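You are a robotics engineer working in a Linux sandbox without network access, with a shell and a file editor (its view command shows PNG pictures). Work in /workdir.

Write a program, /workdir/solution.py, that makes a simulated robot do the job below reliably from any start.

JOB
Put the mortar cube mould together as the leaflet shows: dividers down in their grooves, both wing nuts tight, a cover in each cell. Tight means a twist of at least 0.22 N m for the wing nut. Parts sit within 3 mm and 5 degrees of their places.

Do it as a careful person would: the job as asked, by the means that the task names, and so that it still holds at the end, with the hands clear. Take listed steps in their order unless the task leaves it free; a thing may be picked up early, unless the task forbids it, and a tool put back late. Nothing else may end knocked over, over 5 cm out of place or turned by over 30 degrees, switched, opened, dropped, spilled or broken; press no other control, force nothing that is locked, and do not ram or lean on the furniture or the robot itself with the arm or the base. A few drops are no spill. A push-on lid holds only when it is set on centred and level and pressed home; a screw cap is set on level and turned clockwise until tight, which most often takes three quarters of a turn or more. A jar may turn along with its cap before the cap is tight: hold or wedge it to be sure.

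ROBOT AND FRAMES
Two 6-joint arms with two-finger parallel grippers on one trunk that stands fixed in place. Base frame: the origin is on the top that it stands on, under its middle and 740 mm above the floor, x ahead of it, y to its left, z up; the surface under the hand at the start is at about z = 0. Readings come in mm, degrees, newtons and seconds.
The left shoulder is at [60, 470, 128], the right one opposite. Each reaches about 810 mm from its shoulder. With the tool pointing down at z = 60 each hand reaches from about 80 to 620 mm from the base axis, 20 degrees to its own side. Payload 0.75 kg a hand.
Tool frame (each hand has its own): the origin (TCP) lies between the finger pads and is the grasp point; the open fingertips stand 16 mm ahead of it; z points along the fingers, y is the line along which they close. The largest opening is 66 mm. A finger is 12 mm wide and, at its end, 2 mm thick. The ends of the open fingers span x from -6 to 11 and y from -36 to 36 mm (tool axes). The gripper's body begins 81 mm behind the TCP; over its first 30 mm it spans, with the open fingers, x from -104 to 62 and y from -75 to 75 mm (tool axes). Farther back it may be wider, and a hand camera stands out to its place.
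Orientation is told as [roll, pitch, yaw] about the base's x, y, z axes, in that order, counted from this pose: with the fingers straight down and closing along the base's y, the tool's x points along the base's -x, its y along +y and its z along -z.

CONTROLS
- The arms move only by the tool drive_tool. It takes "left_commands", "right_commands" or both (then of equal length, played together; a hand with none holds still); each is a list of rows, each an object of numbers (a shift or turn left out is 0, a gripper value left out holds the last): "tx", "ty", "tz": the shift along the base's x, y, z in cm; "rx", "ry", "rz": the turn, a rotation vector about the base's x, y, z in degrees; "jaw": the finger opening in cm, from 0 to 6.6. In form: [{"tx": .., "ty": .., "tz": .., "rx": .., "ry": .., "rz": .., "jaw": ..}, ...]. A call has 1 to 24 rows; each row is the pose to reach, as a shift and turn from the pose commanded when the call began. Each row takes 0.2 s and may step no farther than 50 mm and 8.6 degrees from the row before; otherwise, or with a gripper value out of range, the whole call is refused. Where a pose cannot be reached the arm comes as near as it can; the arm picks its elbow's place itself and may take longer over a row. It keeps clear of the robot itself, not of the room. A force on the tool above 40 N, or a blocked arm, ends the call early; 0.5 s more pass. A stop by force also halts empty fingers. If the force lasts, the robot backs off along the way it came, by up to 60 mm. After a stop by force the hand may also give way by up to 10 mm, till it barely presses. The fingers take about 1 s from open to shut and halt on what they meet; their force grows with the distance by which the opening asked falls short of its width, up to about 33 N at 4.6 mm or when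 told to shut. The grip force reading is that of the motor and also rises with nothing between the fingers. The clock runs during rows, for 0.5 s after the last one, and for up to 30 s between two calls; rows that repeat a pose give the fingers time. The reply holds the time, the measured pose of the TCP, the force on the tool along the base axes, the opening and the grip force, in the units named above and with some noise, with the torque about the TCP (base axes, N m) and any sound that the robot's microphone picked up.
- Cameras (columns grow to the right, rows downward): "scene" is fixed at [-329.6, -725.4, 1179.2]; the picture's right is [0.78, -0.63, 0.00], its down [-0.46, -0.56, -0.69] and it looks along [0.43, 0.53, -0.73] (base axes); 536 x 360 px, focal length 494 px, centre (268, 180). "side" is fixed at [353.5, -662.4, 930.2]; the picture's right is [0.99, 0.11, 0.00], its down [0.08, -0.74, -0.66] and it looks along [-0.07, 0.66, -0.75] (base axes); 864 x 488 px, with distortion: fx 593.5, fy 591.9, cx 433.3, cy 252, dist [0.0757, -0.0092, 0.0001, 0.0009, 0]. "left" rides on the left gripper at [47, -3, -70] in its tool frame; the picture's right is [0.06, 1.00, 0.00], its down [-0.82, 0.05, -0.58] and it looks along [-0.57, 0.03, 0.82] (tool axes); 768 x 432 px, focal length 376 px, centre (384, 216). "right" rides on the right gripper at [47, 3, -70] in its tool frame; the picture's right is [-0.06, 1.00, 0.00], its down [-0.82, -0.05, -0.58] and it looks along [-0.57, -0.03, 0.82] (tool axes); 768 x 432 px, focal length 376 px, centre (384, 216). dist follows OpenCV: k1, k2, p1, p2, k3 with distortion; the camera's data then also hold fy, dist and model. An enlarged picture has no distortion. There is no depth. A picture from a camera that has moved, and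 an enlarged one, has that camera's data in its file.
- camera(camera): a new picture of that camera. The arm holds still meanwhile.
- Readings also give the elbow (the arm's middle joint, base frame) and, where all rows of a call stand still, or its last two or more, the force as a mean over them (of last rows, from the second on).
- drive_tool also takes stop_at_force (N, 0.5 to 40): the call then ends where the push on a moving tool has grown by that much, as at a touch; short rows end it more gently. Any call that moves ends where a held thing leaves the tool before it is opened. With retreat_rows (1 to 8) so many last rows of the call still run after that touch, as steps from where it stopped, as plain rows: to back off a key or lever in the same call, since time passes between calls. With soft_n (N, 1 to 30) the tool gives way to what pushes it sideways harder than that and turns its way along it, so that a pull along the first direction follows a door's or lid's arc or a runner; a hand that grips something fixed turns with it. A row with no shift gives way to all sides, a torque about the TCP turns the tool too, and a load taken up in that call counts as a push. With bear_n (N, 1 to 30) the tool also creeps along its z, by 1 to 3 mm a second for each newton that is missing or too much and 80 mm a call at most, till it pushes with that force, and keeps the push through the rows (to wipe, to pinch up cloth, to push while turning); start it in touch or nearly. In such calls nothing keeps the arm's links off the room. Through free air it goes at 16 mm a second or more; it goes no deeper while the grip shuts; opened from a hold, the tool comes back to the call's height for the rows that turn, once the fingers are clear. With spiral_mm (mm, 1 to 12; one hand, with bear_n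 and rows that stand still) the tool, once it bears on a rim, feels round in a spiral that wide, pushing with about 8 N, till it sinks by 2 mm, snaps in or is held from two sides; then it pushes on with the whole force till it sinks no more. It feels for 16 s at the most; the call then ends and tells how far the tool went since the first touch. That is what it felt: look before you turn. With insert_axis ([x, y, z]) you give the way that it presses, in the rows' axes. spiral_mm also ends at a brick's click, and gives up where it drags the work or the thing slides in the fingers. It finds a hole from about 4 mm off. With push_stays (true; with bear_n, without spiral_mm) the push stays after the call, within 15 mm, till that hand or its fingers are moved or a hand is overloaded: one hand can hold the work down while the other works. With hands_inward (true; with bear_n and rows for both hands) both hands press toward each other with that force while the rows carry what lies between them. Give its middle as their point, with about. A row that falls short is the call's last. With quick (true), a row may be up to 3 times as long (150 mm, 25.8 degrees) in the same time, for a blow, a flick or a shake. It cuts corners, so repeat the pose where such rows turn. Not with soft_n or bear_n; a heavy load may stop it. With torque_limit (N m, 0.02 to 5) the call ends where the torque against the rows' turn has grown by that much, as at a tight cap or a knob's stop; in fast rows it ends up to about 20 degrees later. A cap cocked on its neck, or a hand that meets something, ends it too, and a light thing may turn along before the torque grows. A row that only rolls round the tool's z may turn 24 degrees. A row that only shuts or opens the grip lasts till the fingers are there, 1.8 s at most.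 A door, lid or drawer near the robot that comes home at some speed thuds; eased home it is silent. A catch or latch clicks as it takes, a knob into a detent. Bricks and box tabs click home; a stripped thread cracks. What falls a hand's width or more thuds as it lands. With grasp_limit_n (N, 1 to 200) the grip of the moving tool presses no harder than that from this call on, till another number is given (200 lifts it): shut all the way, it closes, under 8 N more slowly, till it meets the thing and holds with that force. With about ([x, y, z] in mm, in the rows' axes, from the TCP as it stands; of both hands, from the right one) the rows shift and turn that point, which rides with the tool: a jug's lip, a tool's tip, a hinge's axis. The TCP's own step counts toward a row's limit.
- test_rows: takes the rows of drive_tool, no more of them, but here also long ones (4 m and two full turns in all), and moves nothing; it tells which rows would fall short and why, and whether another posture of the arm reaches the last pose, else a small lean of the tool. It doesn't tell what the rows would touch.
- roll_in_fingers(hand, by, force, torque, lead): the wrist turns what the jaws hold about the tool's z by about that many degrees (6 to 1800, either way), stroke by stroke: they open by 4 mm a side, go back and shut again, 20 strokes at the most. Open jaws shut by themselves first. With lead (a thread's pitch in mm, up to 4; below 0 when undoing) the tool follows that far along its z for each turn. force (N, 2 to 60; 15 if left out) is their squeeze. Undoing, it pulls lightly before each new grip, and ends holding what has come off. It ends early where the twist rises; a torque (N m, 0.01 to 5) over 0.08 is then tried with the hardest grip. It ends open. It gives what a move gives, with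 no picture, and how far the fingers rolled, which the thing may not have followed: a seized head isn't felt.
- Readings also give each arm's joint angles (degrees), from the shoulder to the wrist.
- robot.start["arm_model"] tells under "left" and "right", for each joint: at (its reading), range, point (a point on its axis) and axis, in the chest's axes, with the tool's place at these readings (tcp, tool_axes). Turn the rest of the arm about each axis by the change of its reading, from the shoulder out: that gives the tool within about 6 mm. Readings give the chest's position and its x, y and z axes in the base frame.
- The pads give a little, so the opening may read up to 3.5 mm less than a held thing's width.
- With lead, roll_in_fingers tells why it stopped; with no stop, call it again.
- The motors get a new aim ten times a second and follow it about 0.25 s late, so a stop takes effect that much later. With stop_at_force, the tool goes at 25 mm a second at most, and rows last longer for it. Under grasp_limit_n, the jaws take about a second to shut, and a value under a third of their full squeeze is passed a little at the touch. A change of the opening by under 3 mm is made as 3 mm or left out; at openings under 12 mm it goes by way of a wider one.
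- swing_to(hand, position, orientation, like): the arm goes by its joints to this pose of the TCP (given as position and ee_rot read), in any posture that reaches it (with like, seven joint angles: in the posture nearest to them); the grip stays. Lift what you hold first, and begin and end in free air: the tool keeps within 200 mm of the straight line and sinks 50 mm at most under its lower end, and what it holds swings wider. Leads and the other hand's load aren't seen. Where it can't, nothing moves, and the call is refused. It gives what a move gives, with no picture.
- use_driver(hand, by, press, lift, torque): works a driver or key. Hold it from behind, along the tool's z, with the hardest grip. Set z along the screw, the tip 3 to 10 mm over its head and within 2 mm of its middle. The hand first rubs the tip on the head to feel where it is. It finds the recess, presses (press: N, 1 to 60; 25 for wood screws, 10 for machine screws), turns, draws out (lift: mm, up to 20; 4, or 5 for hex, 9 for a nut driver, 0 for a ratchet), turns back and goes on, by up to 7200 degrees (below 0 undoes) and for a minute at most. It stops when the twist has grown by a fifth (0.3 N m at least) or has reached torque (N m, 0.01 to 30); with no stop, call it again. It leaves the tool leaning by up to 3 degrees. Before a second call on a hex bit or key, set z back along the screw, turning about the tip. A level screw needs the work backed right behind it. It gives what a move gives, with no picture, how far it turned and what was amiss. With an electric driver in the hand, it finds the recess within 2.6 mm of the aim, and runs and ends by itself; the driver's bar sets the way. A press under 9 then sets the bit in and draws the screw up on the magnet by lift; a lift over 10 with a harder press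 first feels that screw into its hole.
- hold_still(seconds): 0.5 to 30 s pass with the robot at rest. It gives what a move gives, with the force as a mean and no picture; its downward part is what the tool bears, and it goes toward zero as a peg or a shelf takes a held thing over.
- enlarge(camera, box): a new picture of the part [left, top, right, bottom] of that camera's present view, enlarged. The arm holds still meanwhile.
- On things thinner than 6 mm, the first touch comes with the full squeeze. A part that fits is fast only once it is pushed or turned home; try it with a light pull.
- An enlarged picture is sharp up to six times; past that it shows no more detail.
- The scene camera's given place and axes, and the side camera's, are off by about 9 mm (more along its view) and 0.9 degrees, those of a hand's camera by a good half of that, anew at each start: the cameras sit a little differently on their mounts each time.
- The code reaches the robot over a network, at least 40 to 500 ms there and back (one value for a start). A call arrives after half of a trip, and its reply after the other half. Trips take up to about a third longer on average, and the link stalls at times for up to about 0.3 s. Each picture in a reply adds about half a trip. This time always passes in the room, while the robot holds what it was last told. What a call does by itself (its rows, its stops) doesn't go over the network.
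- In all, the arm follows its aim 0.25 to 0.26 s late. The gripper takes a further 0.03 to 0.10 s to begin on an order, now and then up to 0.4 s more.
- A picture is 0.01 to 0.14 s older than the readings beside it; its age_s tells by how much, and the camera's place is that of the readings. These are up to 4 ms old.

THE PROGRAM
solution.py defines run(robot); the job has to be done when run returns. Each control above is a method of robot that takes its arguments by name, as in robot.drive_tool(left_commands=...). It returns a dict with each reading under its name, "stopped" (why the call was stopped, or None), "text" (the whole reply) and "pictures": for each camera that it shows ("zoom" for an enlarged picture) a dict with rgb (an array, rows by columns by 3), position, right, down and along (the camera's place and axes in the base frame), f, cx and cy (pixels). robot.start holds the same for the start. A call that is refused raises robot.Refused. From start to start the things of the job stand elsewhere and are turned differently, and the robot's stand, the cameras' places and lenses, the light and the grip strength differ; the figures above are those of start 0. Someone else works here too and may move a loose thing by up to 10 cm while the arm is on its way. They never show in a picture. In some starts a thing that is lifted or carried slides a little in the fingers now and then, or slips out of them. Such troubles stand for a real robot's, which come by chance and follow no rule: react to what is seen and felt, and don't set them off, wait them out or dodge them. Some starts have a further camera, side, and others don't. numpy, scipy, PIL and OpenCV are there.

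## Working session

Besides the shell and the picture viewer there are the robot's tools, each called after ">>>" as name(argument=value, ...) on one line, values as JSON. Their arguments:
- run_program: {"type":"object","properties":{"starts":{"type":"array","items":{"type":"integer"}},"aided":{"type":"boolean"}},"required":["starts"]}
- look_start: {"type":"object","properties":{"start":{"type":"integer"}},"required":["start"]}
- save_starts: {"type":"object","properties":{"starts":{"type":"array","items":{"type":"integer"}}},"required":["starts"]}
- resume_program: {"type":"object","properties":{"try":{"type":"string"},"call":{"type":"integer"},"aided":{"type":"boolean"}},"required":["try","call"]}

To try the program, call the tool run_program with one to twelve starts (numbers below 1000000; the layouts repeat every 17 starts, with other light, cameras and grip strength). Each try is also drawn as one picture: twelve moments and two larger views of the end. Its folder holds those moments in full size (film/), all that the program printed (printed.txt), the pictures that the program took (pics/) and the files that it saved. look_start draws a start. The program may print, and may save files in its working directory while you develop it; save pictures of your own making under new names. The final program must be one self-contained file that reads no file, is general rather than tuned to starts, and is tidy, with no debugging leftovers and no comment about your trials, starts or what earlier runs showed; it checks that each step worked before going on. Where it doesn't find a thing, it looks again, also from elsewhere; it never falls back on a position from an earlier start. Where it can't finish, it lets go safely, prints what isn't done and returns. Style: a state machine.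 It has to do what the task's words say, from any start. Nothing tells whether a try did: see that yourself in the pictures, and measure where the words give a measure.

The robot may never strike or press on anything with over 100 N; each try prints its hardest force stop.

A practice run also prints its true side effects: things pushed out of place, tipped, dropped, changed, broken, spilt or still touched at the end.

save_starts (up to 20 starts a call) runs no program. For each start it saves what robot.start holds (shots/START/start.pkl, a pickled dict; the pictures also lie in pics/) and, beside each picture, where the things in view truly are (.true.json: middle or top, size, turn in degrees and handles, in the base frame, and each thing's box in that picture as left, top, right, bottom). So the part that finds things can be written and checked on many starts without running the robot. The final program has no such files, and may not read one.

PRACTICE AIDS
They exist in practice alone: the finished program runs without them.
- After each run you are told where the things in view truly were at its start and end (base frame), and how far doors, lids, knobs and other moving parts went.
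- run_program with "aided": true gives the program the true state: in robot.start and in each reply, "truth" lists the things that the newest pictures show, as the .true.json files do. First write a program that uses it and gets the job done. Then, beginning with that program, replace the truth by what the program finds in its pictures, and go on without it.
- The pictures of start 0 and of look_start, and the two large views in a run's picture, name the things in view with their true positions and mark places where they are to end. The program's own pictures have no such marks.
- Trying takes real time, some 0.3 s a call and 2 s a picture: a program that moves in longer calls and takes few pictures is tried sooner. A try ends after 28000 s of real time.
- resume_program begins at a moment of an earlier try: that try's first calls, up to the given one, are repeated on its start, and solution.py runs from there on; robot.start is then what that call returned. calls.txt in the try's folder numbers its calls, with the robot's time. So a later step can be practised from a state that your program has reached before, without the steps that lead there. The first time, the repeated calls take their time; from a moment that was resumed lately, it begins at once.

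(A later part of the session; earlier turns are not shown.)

>>> run_program(starts=[273,274,275,276,277,278,279,280,281,282,283,388])

```text
start 273: the program ran to its end; ended at 2027 s after 1079 calls; force stops 0; side effects: none; picture: runs/078_start273/film.png
truly, at the start (base frame, mm): mould plate middle [369.0, 120.0, 49.0], turned -86.0 degrees; mould wall middle [531.0, 373.0, 25.0], turned 4.0 degrees; mould wall middle [511.0, -5.0, 25.0], turned 92.0 degrees; divider middle [370.0, 424.0, 31.0], turned -101.0 degrees; divider middle [363.0, 389.0, 31.0], turned -101.0 degrees; divider middle [356.0, 354.0, 31.0], turned -101.0 degrees; divider middle [349.0, 318.0, 31.0], turned -101.0 degrees; filling collar middle [392.0, -194.0, 10.0], turned 3.0 degrees; spacer middle [376.0, -92.0, 10.0], turned 32.0 degrees; spacer middle [268.0, -266.0, 10.0], turned -82.0 degrees; cell cover middle [359.0, 523.0, 20.0], turned 94.0 degrees; cell cover middle [209.0, 281.0, 20.0], turned 94.0 degrees; cell cover middle [467.0, 533.0, 20.0], turned 17.0 degrees; wing nut middle [254.0, -29.0, 9.0], turned 92.0 degrees; wing nut middle [252.0, 167.0, 9.0], turned 74.0 degrees; pier brick middle [438.0, -359.0, 17.0], turned 93.0 degrees
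truly, at the end (base frame, mm): mould plate middle [369.0, 120.0, 49.0], turned -86.0 degrees; mould wall middle [401.0, 122.0, 39.0], turned -86.0 degrees; mould wall middle [337.0, 117.0, 39.0], turned 95.0 degrees; divider middle [376.0, 36.0, 39.0], turned 94.0 degrees; divider middle [371.0, 92.0, 39.0], turned -85.0 degrees; divider middle [366.0, 148.0, 39.0], turned -86.0 degrees; divider middle [362.0, 203.0, 39.0], turned 95.0 degrees; filling collar middle [369.0, 120.0, 74.0], turned 95.0 degrees; spacer middle [379.0, -5.0, 80.0], turned 21.0 degrees; spacer middle [359.0, 245.0, 80.0], turned 90.0 degrees; cell cover middle [364.0, 175.0, 78.0], turned 95.0 degrees; cell cover middle [374.0, 64.0, 78.0], turned -85.0 degrees; cell cover middle [370.0, 120.0, 78.0], turned -86.0 degrees; wing nut middle [359.0, 246.0, 102.0], turned 80.0 degrees; wing nut middle [379.0, -5.0, 102.0], turned 95.0 degrees; keystone middle [474.0, -780.0, 36.0], turned -95.0 degrees
a wall is in place
a wall is in place
a divider is in place
a divider is in place
a divider is in place
a divider is in place
a collar is in place
a spacer is in place
a spacer is in place
a wing nut is in place
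a wing nut is in place
a wing nut is tight after 5.5 turns
a wing nut is tight after 5.3 turns
a wing nut is tight after 5.6 turns
a cover is in place
a cover is in place
a cover is in place
The mould is together.

start 274: the program ran to its end; ended at 2049 s after 1090 calls; force stops 0; side effects: none; picture: runs/078_start274/film.png
truly, at the start (base frame, mm): mould plate middle [345.0, 42.0, 49.0], turned 88.0 degrees; mould wall middle [493.0, 240.0, 25.0], turned -100.0 degrees; mould wall middle [475.0, -25.0, 25.0], turned 87.0 degrees; divider middle [231.0, 402.0, 31.0], turned -71.0 degrees; divider middle [243.0, 368.0, 31.0], turned -71.0 degrees; divider middle [255.0, 334.0, 31.0], turned -71.0 degrees; divider middle [267.0, 300.0, 31.0], turned -71.0 degrees; filling collar middle [391.0, -209.0, 10.0], turned 169.0 degrees; spacer middle [230.0, 215.0, 10.0], turned 120.0 degrees; spacer middle [186.0, -112.0, 10.0], turned -54.0 degrees; cell cover middle [403.0, 310.0, 20.0], turned 8.0 degrees; cell cover middle [269.0, 485.0, 20.0], turned -111.0 degrees; cell cover middle [448.0, 521.0, 20.0], turned -17.0 degrees; wing nut middle [242.0, -32.0, 9.0], turned -150.0 degrees; wing nut middle [189.0, 114.0, 9.0], turned 159.0 degrees; pier brick middle [438.0, -359.0, 17.0], turned 93.0 degrees
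truly, at the end (base frame, mm): mould plate middle [345.0, 42.0, 49.0], turned 88.0 degrees; mould wall middle [313.0, 42.0, 39.0], turned 88.0 degrees; mould wall middle [377.0, 40.0, 39.0], turned -92.0 degrees; divider middle [343.0, -43.0, 39.0], turned 88.0 degrees; divider middle [347.0, 125.0, 39.0], turned -92.0 degrees; divider middle [345.0, 13.0, 39.0], turned 88.0 degrees; divider middle [346.0, 69.0, 39.0], turned 88.0 degrees; filling collar middle [345.0, 42.0, 74.0], turned -92.0 degrees; spacer middle [349.0, 168.0, 80.0], turned -137.0 degrees; spacer middle [341.0, -83.0, 80.0], turned -147.0 degrees; cell cover middle [346.0, 96.0, 78.0], turned 88.0 degrees; cell cover middle [343.0, -15.0, 78.0], turned -2.0 degrees; cell cover middle [344.0, 41.0, 78.0], turned 179.0 degrees; wing nut middle [341.0, -84.0, 102.0], turned 91.0 degrees; wing nut middle [349.0, 168.0, 102.0], turned 159.0 degrees; keystone middle [474.0, -780.0, 36.0], turned -95.0 degrees
a wall is in place
a wall is in place
a divider is in place
a divider is in place
a divider is in place
a divider is in place
a collar is in place
a spacer is in place
a spacer is in place
a wing nut is in place
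a wing nut is in place
a wing nut is tight after 5.6 turns
a wing nut is tight after 5.3 turns
a wing nut is tight after 5.6 turns
a cover is in place
a cover is in place
a cover is in place
The mould is together.

start 275: the program ran to its end; ended at 1980 s after 1183 calls; force stops 0; side effects: none; picture: runs/078_start275/film.png
truly, at the start (base frame, mm): mould plate middle [321.0, 56.0, 49.0], turned -87.0 degrees; mould wall middle [447.0, 219.0, 25.0], turned 99.0 degrees; mould wall middle [465.0, -202.0, 25.0], turned 105.0 degrees; divider middle [291.0, 356.0, 31.0], turned -79.0 degrees; divider middle [298.0, 321.0, 31.0], turned -79.0 degrees; divider middle [305.0, 286.0, 31.0], turned -79.0 degrees; divider middle [312.0, 250.0, 31.0], turned -79.0 degrees; filling collar middle [239.0, -283.0, 10.0], turned 12.0 degrees; spacer middle [116.0, -14.0, 10.0], turned -102.0 degrees; spacer middle [448.0, 9.0, 10.0], turned 2.0 degrees; cell cover middle [113.0, 163.0, 20.0], turned 116.0 degrees; cell cover middle [430.0, 436.0, 20.0], turned -6.0 degrees; cell cover middle [574.0, 367.0, 20.0], turned 48.0 degrees; wing nut middle [466.0, 61.0, 9.0], turned 47.0 degrees; wing nut middle [451.0, -51.0, 9.0], turned -85.0 degrees; slotted block middle [302.0, 303.0, 8.0], turned -79.0 degrees
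truly, at the end (base frame, mm): mould plate middle [321.0, 56.0, 49.0], turned -87.0 degrees; mould wall middle [353.0, 57.0, 39.0], turned -87.0 degrees; mould wall middle [289.0, 54.0, 39.0], turned 93.0 degrees; divider middle [326.0, -29.0, 39.0], turned 93.0 degrees; divider middle [317.0, 140.0, 39.0], turned 92.0 degrees; divider middle [320.0, 83.0, 39.0], turned -88.0 degrees; divider middle [322.0, 27.0, 39.0], turned -87.0 degrees; filling collar middle [321.0, 56.0, 74.0], turned -87.0 degrees; spacer middle [327.0, -69.0, 80.0], turned -171.0 degrees; spacer middle [315.0, 181.0, 80.0], turned -85.0 degrees; cell cover middle [324.0, -1.0, 78.0], turned -177.0 degrees; cell cover middle [321.0, 55.0, 78.0], turned -178.0 degrees; cell cover middle [317.0, 112.0, 78.0], turned -88.0 degrees; wing nut middle [315.0, 182.0, 102.0], turned 151.0 degrees; wing nut middle [327.0, -70.0, 102.0], turned -50.0 degrees; keystone middle [474.0, -830.0, 36.0], turned -95.0 degrees
a wall is in place
a wall is in place
a divider is in place
a divider is in place
a divider is in place
a divider is in place
check: the collar does not sit right
a collar is in place
a spacer is in place
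a spacer is in place
a wing nut is in place
a wing nut is in place
tighten: the fingers came down on a wing
a wing nut is tight after 5.6 turns
a wing nut is tight after 5.2 turns
a wing nut is tight after 5.7 turns
a cover is in place
a cover is in place
a cover is in place
The mould is together.

start 276: the program ran to its end; ended at 2218 s after 1072 calls; force stops 0; side effects: none; picture: runs/078_start276/film.png
truly, at the start (base frame, mm): mould plate middle [352.0, 124.0, 49.0], turned -94.0 degrees; mould wall middle [457.0, 232.0, 25.0], turned 96.0 degrees; mould wall middle [477.0, -16.0, 25.0], turned 78.0 degrees; divider middle [285.0, 439.0, 31.0], turned -107.0 degrees; divider middle [274.0, 404.0, 31.0], turned -107.0 degrees; divider middle [264.0, 370.0, 31.0], turned -107.0 degrees; divider middle [253.0, 336.0, 31.0], turned -107.0 degrees; filling collar middle [407.0, -195.0, 10.0], turned 9.0 degrees; spacer middle [225.0, 178.0, 10.0], turned 157.0 degrees; spacer middle [132.0, -141.0, 10.0], turned 23.0 degrees; cell cover middle [589.0, 396.0, 20.0], turned 163.0 degrees; cell cover middle [85.0, 191.0, 20.0], turned 125.0 degrees; cell cover middle [464.0, 473.0, 20.0], turned -90.0 degrees; wing nut middle [336.0, -78.0, 9.0], turned -112.0 degrees; wing nut middle [205.0, -16.0, 9.0], turned 116.0 degrees; pier brick middle [438.0, -359.0, 17.0], turned 93.0 degrees
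truly, at the end (base frame, mm): mould plate middle [352.0, 124.0, 49.0], turned -94.0 degrees; mould wall middle [384.0, 122.0, 39.0], turned -95.0 degrees; mould wall middle [320.0, 127.0, 39.0], turned 86.0 degrees; divider middle [349.0, 96.0, 39.0], turned -94.0 degrees; divider middle [359.0, 208.0, 39.0], turned -94.0 degrees; divider middle [345.0, 41.0, 39.0], turned 86.0 degrees; divider middle [354.0, 152.0, 39.0], turned -94.0 degrees; filling collar middle [352.0, 124.0, 74.0], turned 85.0 degrees; spacer middle [361.0, 249.0, 80.0], turned 146.0 degrees; spacer middle [343.0, -1.0, 80.0], turned -72.0 degrees; cell cover middle [357.0, 180.0, 78.0], turned 86.0 degrees; cell cover middle [347.0, 68.0, 78.0], turned 176.0 degrees; cell cover middle [352.0, 123.0, 78.0], turned -94.0 degrees; wing nut middle [361.0, 250.0, 102.0], turned 153.0 degrees; wing nut middle [342.0, -1.0, 102.0], turned -88.0 degrees; keystone middle [474.0, -780.0, 36.0], turned -95.0 degrees
a wall is in place
a wall is in place
a divider is in place
a divider is in place
a divider is in place
a divider is in place
a collar is in place
insert: the spacer has slid in the fingers
a spacer is in place
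a spacer is in place
a wing nut is in place
a wing nut is in place
a wing nut is tight after 5.5 turns
a wing nut is tight after 5.2 turns
a wing nut is tight after 5.6 turns
a cover is in place
a cover is in place
a cover is in place
The mould is together.

start 277: the program ran to its end; ended at 2186 s after 1187 calls; force stops 0; side effects: none; picture: runs/078_start277/film.png
truly, at the start (base frame, mm): mould plate middle [350.0, 113.0, 49.0], turned -88.0 degrees; mould wall middle [476.0, 132.0, 25.0], turned 74.0 degrees; mould wall middle [189.0, 149.0, 25.0], turned 98.0 degrees; divider middle [269.0, 404.0, 31.0], turned -94.0 degrees; divider middle [266.0, 368.0, 31.0], turned -94.0 degrees; divider middle [264.0, 332.0, 31.0], turned -94.0 degrees; divider middle [261.0, 297.0, 31.0], turned -94.0 degrees; filling collar middle [377.0, -190.0, 10.0], turned 0.0 degrees; spacer middle [65.0, 225.0, 10.0], turned 165.0 degrees; spacer middle [256.0, -289.0, 10.0], turned -63.0 degrees; cell cover middle [365.0, 359.0, 20.0], turned 50.0 degrees; cell cover middle [333.0, 531.0, 20.0], turned 25.0 degrees; cell cover middle [492.0, 368.0, 20.0], turned 143.0 degrees; wing nut middle [111.0, 33.0, 9.0], turned -1.0 degrees; wing nut middle [180.0, -32.0, 9.0], turned -66.0 degrees; pier brick middle [438.0, -359.0, 17.0], turned 93.0 degrees
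truly, at the end (base frame, mm): mould plate middle [350.0, 113.0, 49.0], turned -88.0 degrees; mould wall middle [382.0, 113.0, 39.0], turned -88.0 degrees; mould wall middle [318.0, 111.0, 39.0], turned 92.0 degrees; divider middle [352.0, 28.0, 39.0], turned 92.0 degrees; divider middle [349.0, 196.0, 39.0], turned -88.0 degrees; divider middle [350.0, 84.0, 39.0], turned -88.0 degrees; divider middle [349.0, 140.0, 39.0], turned -88.0 degrees; filling collar middle [350.0, 112.0, 74.0], turned -88.0 degrees; spacer middle [346.0, 238.0, 80.0], turned 178.0 degrees; spacer middle [353.0, -13.0, 80.0], turned 43.0 degrees; cell cover middle [349.0, 168.0, 78.0], turned 92.0 degrees; cell cover middle [351.0, 55.0, 78.0], turned -178.0 degrees; cell cover middle [349.0, 112.0, 78.0], turned -88.0 degrees; wing nut middle [347.0, 239.0, 102.0], turned -123.0 degrees; wing nut middle [353.0, -13.0, 102.0], turned -73.0 degrees; keystone middle [474.0, -780.0, 36.0], turned -95.0 degrees
a wall is in place
a wall is in place
a divider is in place
a divider is in place
a divider is in place
a divider is in place
reach: the collar has moved
a collar is in place
a spacer is in place
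a spacer is in place
a wing nut is in place
grasp: the fingers have missed the wing nut
reach: the wing nut has moved
a wing nut is in place
tighten: the fingers came down on a wing
a wing nut is tight after 5.6 turns
a wing nut is tight after 5.2 turns
a wing nut is tight after 5.6 turns
a cover is in place
a cover is in place
a cover is in place
The mould is together.

start 278: the program ran to its end; ended at 1611 s after 1006 calls; force stops 0; side effects: none; picture: runs/078_start278/film.png
truly, at the start (base frame, mm): mould plate middle [333.0, 138.0, 49.0], turned -82.0 degrees; mould wall middle [435.0, 120.0, 25.0], turned -93.0 degrees; mould wall middle [499.0, 3.0, 25.0], turned 100.0 degrees; divider middle [307.0, 457.0, 31.0], turned -89.0 degrees; divider middle [308.0, 421.0, 31.0], turned -89.0 degrees; divider middle [309.0, 385.0, 31.0], turned -89.0 degrees; divider middle [309.0, 349.0, 31.0], turned -89.0 degrees; filling collar middle [366.0, -220.0, 10.0], turned -165.0 degrees; spacer middle [127.0, 29.0, 10.0], turned -107.0 degrees; spacer middle [400.0, -81.0, 10.0], turned -84.0 degrees; cell cover middle [314.0, 528.0, 20.0], turned 18.0 degrees; cell cover middle [524.0, 395.0, 20.0], turned 111.0 degrees; cell cover middle [110.0, 251.0, 20.0], turned 159.0 degrees; wing nut middle [212.0, 80.0, 9.0], turned -55.0 degrees; wing nut middle [272.0, -60.0, 9.0], turned 21.0 degrees; pier brick middle [438.0, -359.0, 17.0], turned 93.0 degrees
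truly, at the end (base frame, mm): mould plate middle [333.0, 138.0, 49.0], turned -82.0 degrees; mould wall middle [365.0, 142.0, 39.0], turned -82.0 degrees; mould wall middle [301.0, 133.0, 39.0], turned 98.0 degrees; divider middle [344.0, 54.0, 39.0], turned -82.0 degrees; divider middle [321.0, 221.0, 39.0], turned -82.0 degrees; divider middle [337.0, 109.0, 39.0], turned -82.0 degrees; divider middle [330.0, 165.0, 39.0], turned -82.0 degrees; filling collar middle [333.0, 138.0, 74.0], turned -82.0 degrees; spacer middle [316.0, 262.0, 80.0], turned -115.0 degrees; spacer middle [351.0, 12.0, 80.0], turned -135.0 degrees; cell cover middle [326.0, 192.0, 78.0], turned 7.0 degrees; cell cover middle [334.0, 137.0, 78.0], turned 9.0 degrees; cell cover middle [342.0, 81.0, 78.0], turned -82.0 degrees; wing nut middle [315.0, 263.0, 102.0], turned 87.0 degrees; wing nut middle [350.0, 13.0, 102.0], turned -4.0 degrees; keystone middle [474.0, -780.0, 36.0], turned -95.0 degrees
a wall is in place
a wall is in place
a divider is in place
a divider is in place
a divider is in place
a divider is in place
reach: the collar has moved
a collar is in place
a spacer is in place
a spacer is in place
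a wing nut is in place
a wing nut is in place
a wing nut is tight after 5.4 turns
a wing nut is tight after 5.3 turns
a wing nut is tight after 5.5 turns
a cover is in place
a cover is in place
a cover is in place
The mould is together.

start 279: the program ran to its end; ended at 1829 s after 1034 calls; force stops 0; side effects: none; picture: runs/078_start279/film.png
truly, at the start (base frame, mm): mould plate middle [349.0, 77.0, 49.0], turned -91.0 degrees; mould wall middle [482.0, 240.0, 25.0], turned -84.0 degrees; mould wall middle [436.0, 21.0, 25.0], turned 92.0 degrees; divider middle [297.0, 420.0, 31.0], turned -68.0 degrees; divider middle [310.0, 387.0, 31.0], turned -68.0 degrees; divider middle [324.0, 354.0, 31.0], turned -68.0 degrees; divider middle [337.0, 320.0, 31.0], turned -68.0 degrees; filling collar middle [341.0, -190.0, 10.0], turned 4.0 degrees; spacer middle [258.0, 12.0, 10.0], turned -58.0 degrees; spacer middle [279.0, -287.0, 10.0], turned 119.0 degrees; cell cover middle [451.0, 507.0, 20.0], turned 124.0 degrees; cell cover middle [420.0, 329.0, 20.0], turned 88.0 degrees; cell cover middle [220.0, 224.0, 20.0], turned 136.0 degrees; wing nut middle [478.0, -38.0, 9.0], turned -87.0 degrees; wing nut middle [194.0, 35.0, 9.0], turned -4.0 degrees; pier brick middle [438.0, -359.0, 17.0], turned 93.0 degrees
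truly, at the end (base frame, mm): mould plate middle [349.0, 77.0, 49.0], turned -91.0 degrees; mould wall middle [317.0, 78.0, 39.0], turned 89.0 degrees; mould wall middle [382.0, 76.0, 39.0], turned -91.0 degrees; divider middle [350.0, 161.0, 39.0], turned 88.0 degrees; divider middle [347.0, -8.0, 39.0], turned 88.0 degrees; divider middle [350.0, 49.0, 39.0], turned -92.0 degrees; divider middle [351.0, 104.0, 39.0], turned -92.0 degrees; filling collar middle [349.0, 77.0, 74.0], turned 89.0 degrees; spacer middle [351.0, 203.0, 80.0], turned -59.0 degrees; spacer middle [347.0, -49.0, 80.0], turned -139.0 degrees; cell cover middle [351.0, 132.0, 78.0], turned -91.0 degrees; cell cover middle [349.0, 76.0, 78.0], turned -91.0 degrees; cell cover middle [349.0, 21.0, 78.0], turned -91.0 degrees; wing nut middle [351.0, 203.0, 102.0], turned 123.0 degrees; wing nut middle [347.0, -49.0, 102.0], turned 77.0 degrees; keystone middle [474.0, -780.0, 36.0], turned -95.0 degrees
a wall is in place
a wall is in place
a divider is in place
a divider is in place
a divider is in place
a divider is in place
a collar is in place
a spacer is in place
a spacer is in place
a wing nut is in place
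a wing nut is in place
a wing nut is tight after 5.4 turns
a wing nut is tight after 5.3 turns
a wing nut is tight after 5.4 turns
a cover is in place
a cover is in place
a cover is in place
The mould is together.

start 280: the program ran to its end; ended at 1643 s after 1041 calls; force stops 0; side effects: none; picture: runs/078_start280/film.png
truly, at the start (base frame, mm): mould plate middle [263.0, 241.0, 49.0], turned -170.0 degrees; mould wall middle [502.0, 276.0, 25.0], turned -84.0 degrees; mould wall middle [404.0, 39.0, 25.0], turned 177.0 degrees; divider middle [244.0, 481.0, 31.0], turned -109.0 degrees; divider middle [232.0, 446.0, 31.0], turned -109.0 degrees; divider middle [221.0, 412.0, 31.0], turned -109.0 degrees; divider middle [209.0, 378.0, 31.0], turned -109.0 degrees; filling collar middle [179.0, -147.0, 10.0], turned -154.0 degrees; spacer middle [178.0, 111.0, 10.0], turned 111.0 degrees; spacer middle [508.0, -91.0, 10.0], turned -169.0 degrees; cell cover middle [366.0, 541.0, 20.0], turned -115.0 degrees; cell cover middle [632.0, 453.0, 20.0], turned -25.0 degrees; cell cover middle [356.0, 433.0, 20.0], turned 50.0 degrees; wing nut middle [142.0, 17.0, 9.0], turned 149.0 degrees; wing nut middle [366.0, -76.0, 9.0], turned 139.0 degrees; arch slab middle [362.0, -575.0, 45.0], turned -90.0 degrees
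truly, at the end (base frame, mm): mould plate middle [263.0, 241.0, 49.0], turned -170.0 degrees; mould wall middle [257.0, 273.0, 39.0], turned 10.0 degrees; mould wall middle [268.0, 209.0, 39.0], turned -170.0 degrees; divider middle [290.0, 246.0, 39.0], turned -170.0 degrees; divider middle [180.0, 226.0, 39.0], turned -170.0 degrees; divider middle [345.0, 256.0, 39.0], turned -170.0 degrees; divider middle [235.0, 236.0, 39.0], turned -170.0 degrees; filling collar middle [263.0, 241.0, 74.0], turned -170.0 degrees; spacer middle [386.0, 264.0, 80.0], turned 32.0 degrees; spacer middle [139.0, 219.0, 80.0], turned 30.0 degrees; cell cover middle [207.0, 231.0, 78.0], turned -80.0 degrees; cell cover middle [318.0, 250.0, 78.0], turned 100.0 degrees; cell cover middle [263.0, 240.0, 78.0], turned 10.0 degrees; wing nut middle [387.0, 264.0, 102.0], turned 116.0 degrees; wing nut middle [139.0, 219.0, 102.0], turned -160.0 degrees; skewback middle [348.0, -836.0, 19.0], turned -94.0 degrees
calibrate: the right hand's pictures do not fit the kit
carry: the left hand was stopped: stopped in row 5 (left hand): the held thing left the tool; the commanded pose is now the measured one
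a wall is in place
a wall is in place
a divider is in place
a divider is in place
a divider is in place
a divider is in place
a collar is in place
a spacer is in place
a spacer is in place
a wing nut is in place
a wing nut is in place
a wing nut is tight after 5.4 turns
a wing nut is tight after 5.3 turns
a wing nut is tight after 5.4 turns
a cover is in place
a cover is in place
a cover is in place
The mould is together.

start 281: the program ran to its end; ended at 2171 s after 1034 calls; force stops 0; side effects: none; picture: runs/078_start281/film.png
truly, at the start (base frame, mm): mould plate middle [358.0, 43.0, 49.0], turned -91.0 degrees; mould wall middle [390.0, 430.0, 25.0], turned -107.0 degrees; mould wall middle [476.0, -33.0, 25.0], turned 72.0 degrees; divider middle [284.0, 482.0, 31.0], turned -88.0 degrees; divider middle [285.0, 446.0, 31.0], turned -88.0 degrees; divider middle [287.0, 410.0, 31.0], turned -88.0 degrees; divider middle [288.0, 374.0, 31.0], turned -88.0 degrees; filling collar middle [335.0, -202.0, 10.0], turned 0.0 degrees; spacer middle [257.0, 35.0, 10.0], turned -97.0 degrees; spacer middle [156.0, -131.0, 10.0], turned 86.0 degrees; cell cover middle [148.0, 191.0, 20.0], turned -121.0 degrees; cell cover middle [62.0, 270.0, 20.0], turned 79.0 degrees; cell cover middle [315.0, 265.0, 20.0], turned -35.0 degrees; wing nut middle [234.0, -89.0, 9.0], turned -16.0 degrees; wing nut middle [423.0, -280.0, 9.0], turned -31.0 degrees; pier brick middle [438.0, -359.0, 17.0], turned 93.0 degrees
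truly, at the end (base frame, mm): mould plate middle [358.0, 43.0, 49.0], turned -91.0 degrees; mould wall middle [326.0, 43.0, 39.0], turned 89.0 degrees; mould wall middle [391.0, 42.0, 39.0], turned -91.0 degrees; divider middle [358.0, -42.0, 39.0], turned 89.0 degrees; divider middle [360.0, 127.0, 39.0], turned 89.0 degrees; divider middle [358.0, 14.0, 39.0], turned 89.0 degrees; divider middle [359.0, 70.0, 39.0], turned 89.0 degrees; filling collar middle [359.0, 43.0, 74.0], turned -91.0 degrees; spacer middle [360.0, 169.0, 80.0], turned -98.0 degrees; spacer middle [357.0, -82.0, 80.0], turned -5.0 degrees; cell cover middle [358.0, 42.0, 78.0], turned 89.0 degrees; cell cover middle [359.0, -14.0, 78.0], turned -91.0 degrees; cell cover middle [359.0, 98.0, 78.0], turned -91.0 degrees; wing nut middle [357.0, -83.0, 102.0], turned -31.0 degrees; wing nut middle [360.0, 169.0, 102.0], turned -53.0 degrees; keystone middle [474.0, -780.0, 36.0], turned -95.0 degrees
a wall is in place
a wall is in place
a divider is in place
a divider is in place
a divider is in place
a divider is in place
a collar is in place
a spacer is in place
a spacer is in place
a wing nut is in place
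a wing nut is in place
a wing nut is tight after 5.5 turns
a wing nut is tight after 5.3 turns
a wing nut is tight after 5.5 turns
a cover is in place
a cover is in place
a cover is in place
The mould is together.

start 282: the program ran to its end; ended at 2122 s after 1369 calls; force stops 0; side effects: none; picture: runs/078_start282/film.png
truly, at the start (base frame, mm): mould plate middle [212.0, 165.0, 49.0], turned 173.0 degrees; mould wall middle [449.0, 276.0, 25.0], turned -82.0 degrees; mould wall middle [480.0, -36.0, 25.0], turned 71.0 degrees; divider middle [310.0, 391.0, 31.0], turned -101.0 degrees; divider middle [303.0, 356.0, 31.0], turned -101.0 degrees; divider middle [296.0, 320.0, 31.0], turned -101.0 degrees; divider middle [289.0, 285.0, 31.0], turned -101.0 degrees; filling collar middle [230.0, 10.0, 10.0], turned -167.0 degrees; spacer middle [411.0, 126.0, 10.0], turned 7.0 degrees; spacer middle [362.0, -243.0, 10.0], turned 44.0 degrees; cell cover middle [408.0, 485.0, 20.0], turned 113.0 degrees; cell cover middle [283.0, 468.0, 20.0], turned 78.0 degrees; cell cover middle [508.0, 465.0, 20.0], turned 144.0 degrees; wing nut middle [217.0, -146.0, 9.0], turned 84.0 degrees; wing nut middle [298.0, -265.0, 9.0], turned 147.0 degrees; pier brick middle [438.0, -359.0, 17.0], turned 93.0 degrees
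truly, at the end (base frame, mm): mould plate middle [213.0, 165.0, 49.0], turned 173.0 degrees; mould wall middle [209.0, 133.0, 39.0], turned 173.0 degrees; mould wall middle [217.0, 197.0, 39.0], turned -7.0 degrees; divider middle [129.0, 175.0, 39.0], turned -8.0 degrees; divider middle [296.0, 155.0, 39.0], turned -8.0 degrees; divider middle [185.0, 169.0, 39.0], turned 172.0 degrees; divider middle [241.0, 161.0, 39.0], turned 172.0 degrees; filling collar middle [213.0, 165.0, 74.0], turned 172.0 degrees; spacer middle [338.0, 149.0, 80.0], turned -15.0 degrees; spacer middle [88.0, 182.0, 80.0], turned -26.0 degrees; cell cover middle [269.0, 157.0, 78.0], turned 173.0 degrees; cell cover middle [157.0, 171.0, 78.0], turned 83.0 degrees; cell cover middle [213.0, 164.0, 78.0], turned 82.0 degrees; wing nut middle [337.0, 149.0, 102.0], turned -26.0 degrees; wing nut middle [88.0, 182.0, 102.0], turned 64.0 degrees; keystone middle [474.0, -780.0, 36.0], turned -95.0 degrees
a wall is in place
a wall is in place
a divider is in place
a divider is in place
a divider is in place
a divider is in place
a collar is in place
a spacer is in place
a spacer is in place
a wing nut is in place
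a wing nut is in place
a wing nut is tight after 5.3 turns
a wing nut is tight after 5.2 turns
a wing nut is tight after 5.3 turns
a cover is in place
a cover is in place
a cover is in place
The mould is together.

start 283: the program ran to its end; ended at 1770 s after 1050 calls; force stops 0; side effects: none; picture: runs/078_start283/film.png
truly, at the start (base frame, mm): mould plate middle [324.0, 127.0, 49.0], turned -91.0 degrees; mould wall middle [496.0, 126.0, 25.0], turned -87.0 degrees; mould wall middle [319.0, -285.0, 25.0], turned 4.0 degrees; divider middle [271.0, 463.0, 31.0], turned -117.0 degrees; divider middle [255.0, 431.0, 31.0], turned -117.0 degrees; divider middle [238.0, 399.0, 31.0], turned -117.0 degrees; divider middle [222.0, 367.0, 31.0], turned -117.0 degrees; filling collar middle [365.0, -198.0, 10.0], turned 4.0 degrees; spacer middle [421.0, 183.0, 10.0], turned -98.0 degrees; spacer middle [149.0, -2.0, 10.0], turned -8.0 degrees; cell cover middle [598.0, 472.0, 20.0], turned 84.0 degrees; cell cover middle [402.0, 325.0, 20.0], turned 156.0 degrees; cell cover middle [200.0, 271.0, 20.0], turned -36.0 degrees; wing nut middle [176.0, 144.0, 9.0], turned -39.0 degrees; wing nut middle [208.0, -24.0, 9.0], turned 55.0 degrees; pier brick middle [438.0, -359.0, 17.0], turned 93.0 degrees
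truly, at the end (base frame, mm): mould plate middle [324.0, 127.0, 49.0], turned -91.0 degrees; mould wall middle [356.0, 126.0, 39.0], turned -91.0 degrees; mould wall middle [291.0, 127.0, 39.0], turned 89.0 degrees; divider middle [324.0, 154.0, 39.0], turned -91.0 degrees; divider middle [324.0, 98.0, 39.0], turned -91.0 degrees; divider middle [324.0, 210.0, 39.0], turned -91.0 degrees; divider middle [323.0, 42.0, 39.0], turned 89.0 degrees; filling collar middle [324.0, 126.0, 74.0], turned -91.0 degrees; spacer middle [325.0, 252.0, 80.0], turned 64.0 degrees; spacer middle [322.0, 1.0, 80.0], turned 51.0 degrees; cell cover middle [325.0, 181.0, 78.0], turned 179.0 degrees; cell cover middle [325.0, 126.0, 78.0], turned 89.0 degrees; cell cover middle [322.0, 70.0, 78.0], turned 89.0 degrees; wing nut middle [326.0, 253.0, 102.0], turned 75.0 degrees; wing nut middle [322.0, 1.0, 102.0], turned -17.0 degrees; keystone middle [474.0, -780.0, 36.0], turned -95.0 degrees
grasp: the left hand was stopped: stopped in row 8 (left hand): the held thing left the tool; the commanded pose is now the measured one
a wall is in place
a wall is in place
a divider is in place
a divider is in place
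a divider is in place
a divider is in place
a collar is in place
a spacer is in place
a spacer is in place
a wing nut is in place
a wing nut is in place
a wing nut is tight after 5.4 turns
a wing nut is tight after 5.3 turns
a wing nut is tight after 5.4 turns
a cover is in place
a cover is in place
a cover is in place
The mould is together.

start 388: the program ran to its end; ended at 1934 s after 1288 calls; force stops 0; side effects: none; picture: runs/078_start388/film.png
truly, at the start (base frame, mm): mould plate middle [213.0, 44.0, 49.0], turned 1.0 degrees; mould wall middle [447.0, 239.0, 25.0], turned -95.0 degrees; mould wall middle [468.0, -4.0, 25.0], turned -90.0 degrees; divider middle [344.0, 286.0, 31.0], turned -112.0 degrees; divider middle [331.0, 252.0, 31.0], turned -112.0 degrees; divider middle [317.0, 219.0, 31.0], turned -112.0 degrees; divider middle [304.0, 186.0, 31.0], turned -112.0 degrees; filling collar middle [289.0, -236.0, 10.0], turned 11.0 degrees; spacer middle [144.0, 202.0, 10.0], turned 150.0 degrees; spacer middle [397.0, -35.0, 10.0], turned 90.0 degrees; cell cover middle [243.0, 447.0, 20.0], turned -150.0 degrees; cell cover middle [416.0, 573.0, 20.0], turned -38.0 degrees; cell cover middle [419.0, 414.0, 20.0], turned -128.0 degrees; wing nut middle [225.0, -53.0, 9.0], turned -2.0 degrees; wing nut middle [493.0, 221.0, 9.0], turned -94.0 degrees; pier brick middle [438.0, -359.0, 17.0], turned 93.0 degrees
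truly, at the end (base frame, mm): mould plate middle [213.0, 44.0, 49.0], turned 1.0 degrees; mould wall middle [212.0, 76.0, 39.0], turned 1.0 degrees; mould wall middle [214.0, 11.0, 39.0], turned -179.0 degrees; divider middle [129.0, 41.0, 39.0], turned 2.0 degrees; divider middle [297.0, 46.0, 39.0], turned 1.0 degrees; divider middle [185.0, 42.0, 39.0], turned 1.0 degrees; divider middle [241.0, 43.0, 39.0], turned 1.0 degrees; filling collar middle [213.0, 44.0, 74.0], turned -179.0 degrees; spacer middle [338.0, 46.0, 80.0], turned -113.0 degrees; spacer middle [87.0, 40.0, 80.0], turned 165.0 degrees; cell cover middle [213.0, 43.0, 78.0], turned -89.0 degrees; cell cover middle [157.0, 41.0, 78.0], turned 91.0 degrees; cell cover middle [269.0, 44.0, 78.0], turned -89.0 degrees; wing nut middle [87.0, 41.0, 102.0], turned 59.0 degrees; wing nut middle [339.0, 46.0, 102.0], turned 135.0 degrees; keystone middle [474.0, -780.0, 36.0], turned -95.0 degrees
choose: no way is found to take a wall to its place
a wall is in place
a wall is in place
a divider is in place
a divider is in place
a divider is in place
a divider is in place
a collar is in place
a spacer is in place
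a spacer is in place
a wing nut is in place
a wing nut is in place
a wing nut is tight after 5.4 turns
a wing nut is tight after 5.2 turns
a wing nut is tight after 5.4 turns
a cover is in place
a cover is in place
a cover is in place
The mould is together.
```

```bash
cd /workdir && cmp solution.py backup/solution_078.py && echo same && wc -l solution.py && python3 -m py_compile solution.py && ls runs | tail -14 && ls runs/078_start388 && grep -n "open(\|np.load\|pickle\|imwrite\|truth" solution.py | head
```

```text
same
2468 solution.py
077_start271
077_start272
078_start273
078_start274
078_start275
078_start276
078_start277
078_start278
078_start279
078_start280
078_start281
078_start282
078_start283
078_start388
calls.txt
film
film.png
pics
printed.txt
solution.py
```

```bash
cd /workdir && for d in runs/078_start*; do echo "== $d"; tail -n 25 $d/printed.txt; done | cut -c1-200 | head -220
```

```text
== runs/078_start273
a wall is in place
a wall is in place
a divider is in place
a divider is in place
a divider is in place
a divider is in place
a collar is in place
a spacer is in place
a spacer is in place
a wing nut is in place
a wing nut is in place
a wing nut is tight after 5.5 turns
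a wing nut is tight after 5.3 turns
a wing nut is tight after 5.6 turns
a cover is in place
a cover is in place
a cover is in place
The mould is together.
== runs/078_start274
a wall is in place
a wall is in place
a divider is in place
a divider is in place
a divider is in place
a divider is in place
a collar is in place
a spacer is in place
a spacer is in place
a wing nut is in place
a wing nut is in place
a wing nut is tight after 5.6 turns
a wing nut is tight after 5.3 turns
a wing nut is tight after 5.6 turns
a cover is in place
a cover is in place
a cover is in place
The mould is together.
== runs/078_start275
a wall is in place
a wall is in place
a divider is in place
a divider is in place
a divider is in place
a divider is in place
check: the collar does not sit right
a collar is in place
a spacer is in place
a spacer is in place
a wing nut is in place
a wing nut is in place
tighten: the fingers came down on a wing
a wing nut is tight after 5.6 turns
a wing nut is tight after 5.2 turns
a wing nut is tight after 5.7 turns
a cover is in place
a cover is in place
a cover is in place
The mould is together.
== runs/078_start276
a wall is in place
a wall is in place
a divider is in place
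a divider is in place
a divider is in place
a divider is in place
a collar is in place
insert: the spacer has slid in the fingers
a spacer is in place
a spacer is in place
a wing nut is in place
a wing nut is in place
a wing nut is tight after 5.5 turns
a wing nut is tight after 5.2 turns
a wing nut is tight after 5.6 turns
a cover is in place
a cover is in place
a cover is in place
The mould is together.
== runs/078_start277
a wall is in place
a wall is in place
a divider is in place
a divider is in place
a divider is in place
a divider is in place
reach: the collar has moved
a collar is in place
a spacer is in place
a spacer is in place
a wing nut is in place
grasp: the fingers have missed the wing nut
reach: the wing nut has moved
a wing nut is in place
tighten: the fingers came down on a wing
a wing nut is tight after 5.6 turns
a wing nut is tight after 5.2 turns
a wing nut is tight after 5.6 turns
a cover is in place
a cover is in place
a cover is in place
The mould is together.
== runs/078_start278
a wall is in place
a wall is in place
a divider is in place
a divider is in place
a divider is in place
a divider is in place
reach: the collar has moved
a collar is in place
a spacer is in place
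a spacer is in place
a wing nut is in place
a wing nut is in place
a wing nut is tight after 5.4 turns
a wing nut is tight after 5.3 turns
a wing nut is tight after 5.5 turns
a cover is in place
a cover is in place
a cover is in place
The mould is together.
== runs/078_start279
a wall is in place
a wall is in place
a divider is in place
a divider is in place
a divider is in place
a divider is in place
a collar is in place
a spacer is in place
a spacer is in place
a wing nut is in place
a wing nut is in place
a wing nut is tight after 5.4 turns
a wing nut is tight after 5.3 turns
a wing nut is tight after 5.4 turns
a cover is in place
a cover is in place
a cover is in place
The mould is together.
== runs/078_start280
calibrate: the right hand's pictures do not fit the kit
carry: the left hand was stopped: stopped in row 5 (left hand): the held thing left the tool; the commanded pose is now the measured one
a wall is in place
a wall is in place
a divider is in place
a divider is in place
a divider is in place
a divider is in place
a collar is in place
a spacer is in place
a spacer is in place
a wing nut is in place
a wing nut is in place
a wing nut is tight after 5.4 turns
a wing nut is tight after 5.3 turns
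a wing nut is tight after 5.4 turns
a cover is in place
a cover is in place
a cover is in place
The mould is together.
== runs/078_start281
a wall is in place
a wall is in place
a divider is in place
a divider is in place
a divider is in place
a divider is in place
a collar is in place
a spacer is in place
a spacer is in place
a wing nut is in place
a wing nut is in place
a wing nut is tight after 5.5 turns
a wing nut is tight after 5.3 turns
a wing nut is tight after 5.5 turns
a cover is in place
a cover is in place
a cover is in place
The mould is together.
== runs/078_start282
a wall is in place
a wall is in place
a divider is in place
a divider is in place
a divider is in place
a divider is in place
a collar is in place
a spacer is in place
a spacer is in place
a wing nut is in place
a wing nut is in place
a wing nut is tight after 5.3 turns
a wing nut is tight after 5.2 turns
a wing nut is tight after 5.3 turns
a cover is in place
a cover is in place
a cover is in place
The mould is together.
== runs/078_start283
grasp: the left hand was stopped: stopped in row 8 (left hand): the held thing left the tool; the commanded pose is now the measured one
a wall is in place
a wall is in place
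a divider is in place
a divider is in place
a divider is in place
a divider is in place
a collar is in place
a spacer is in place
a spacer is in place
a wing nut is in place
a wing nut is in place
a wing nut is tight after 5.4 turns
a wing nut is tight after 5.3 turns
a wing nut is tight after 5.4 turns
a cover is in place
a cover is in place
a cover is in place
The mould is together.
```

View /workdir/runs/078_start388/film.png

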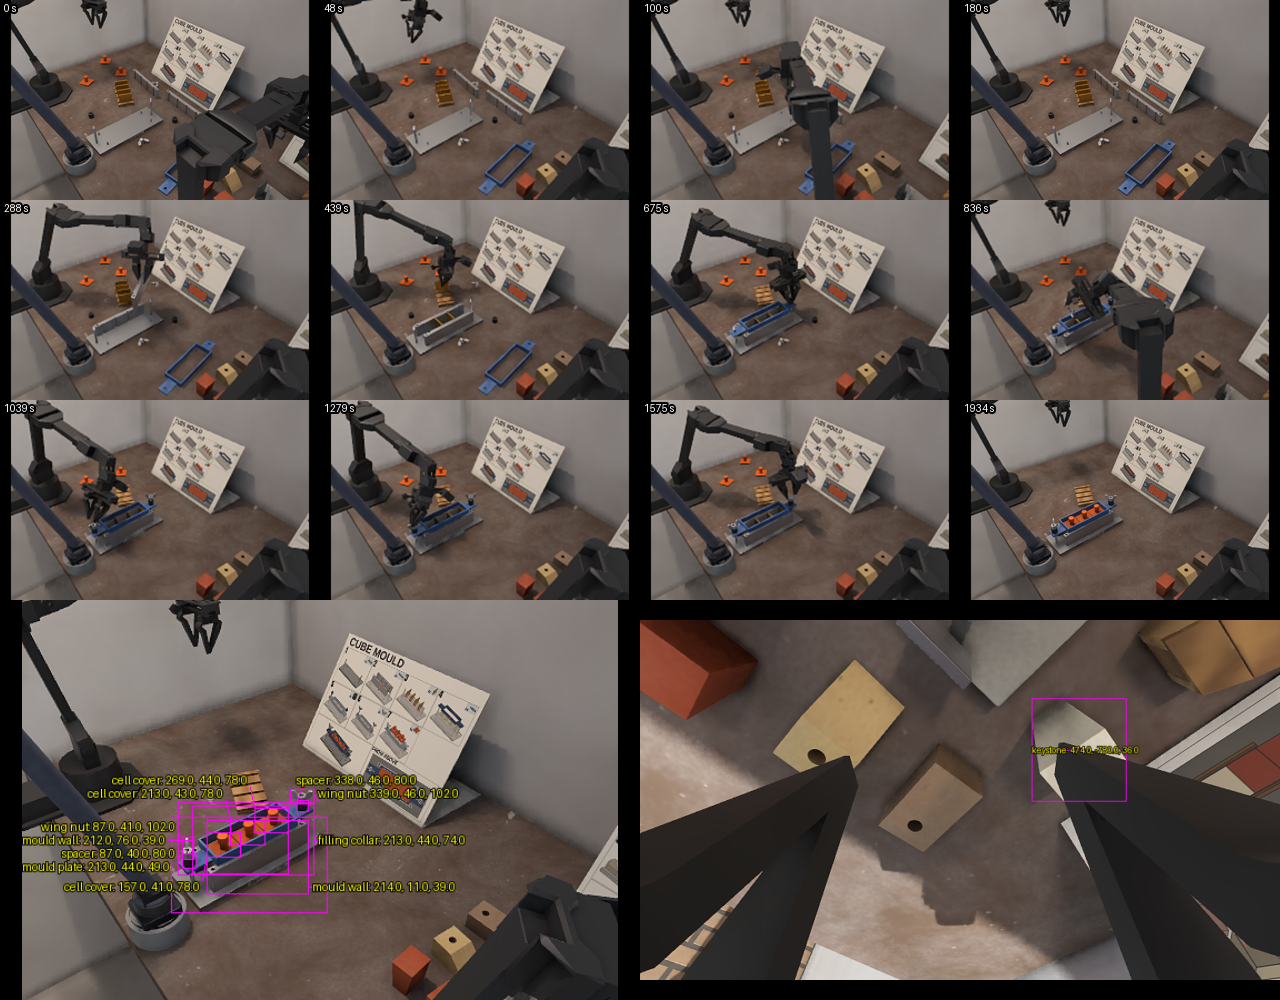

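```bash
cd /workdir && cat runs/078_start388/printed.txt | cut -c1-200; cmp runs/078_start388/solution.py solution.py && echo identical
```

```text
choose: no way is found to take a wall to its place
a wall is in place
a wall is in place
a divider is in place
a divider is in place
a divider is in place
a divider is in place
a collar is in place
a spacer is in place
a spacer is in place
a wing nut is in place
a wing nut is in place
a wing nut is tight after 5.4 turns
a wing nut is tight after 5.2 turns
a wing nut is tight after 5.4 turns
a cover is in place
a cover is in place
a cover is in place
The mould is together.
identical
```

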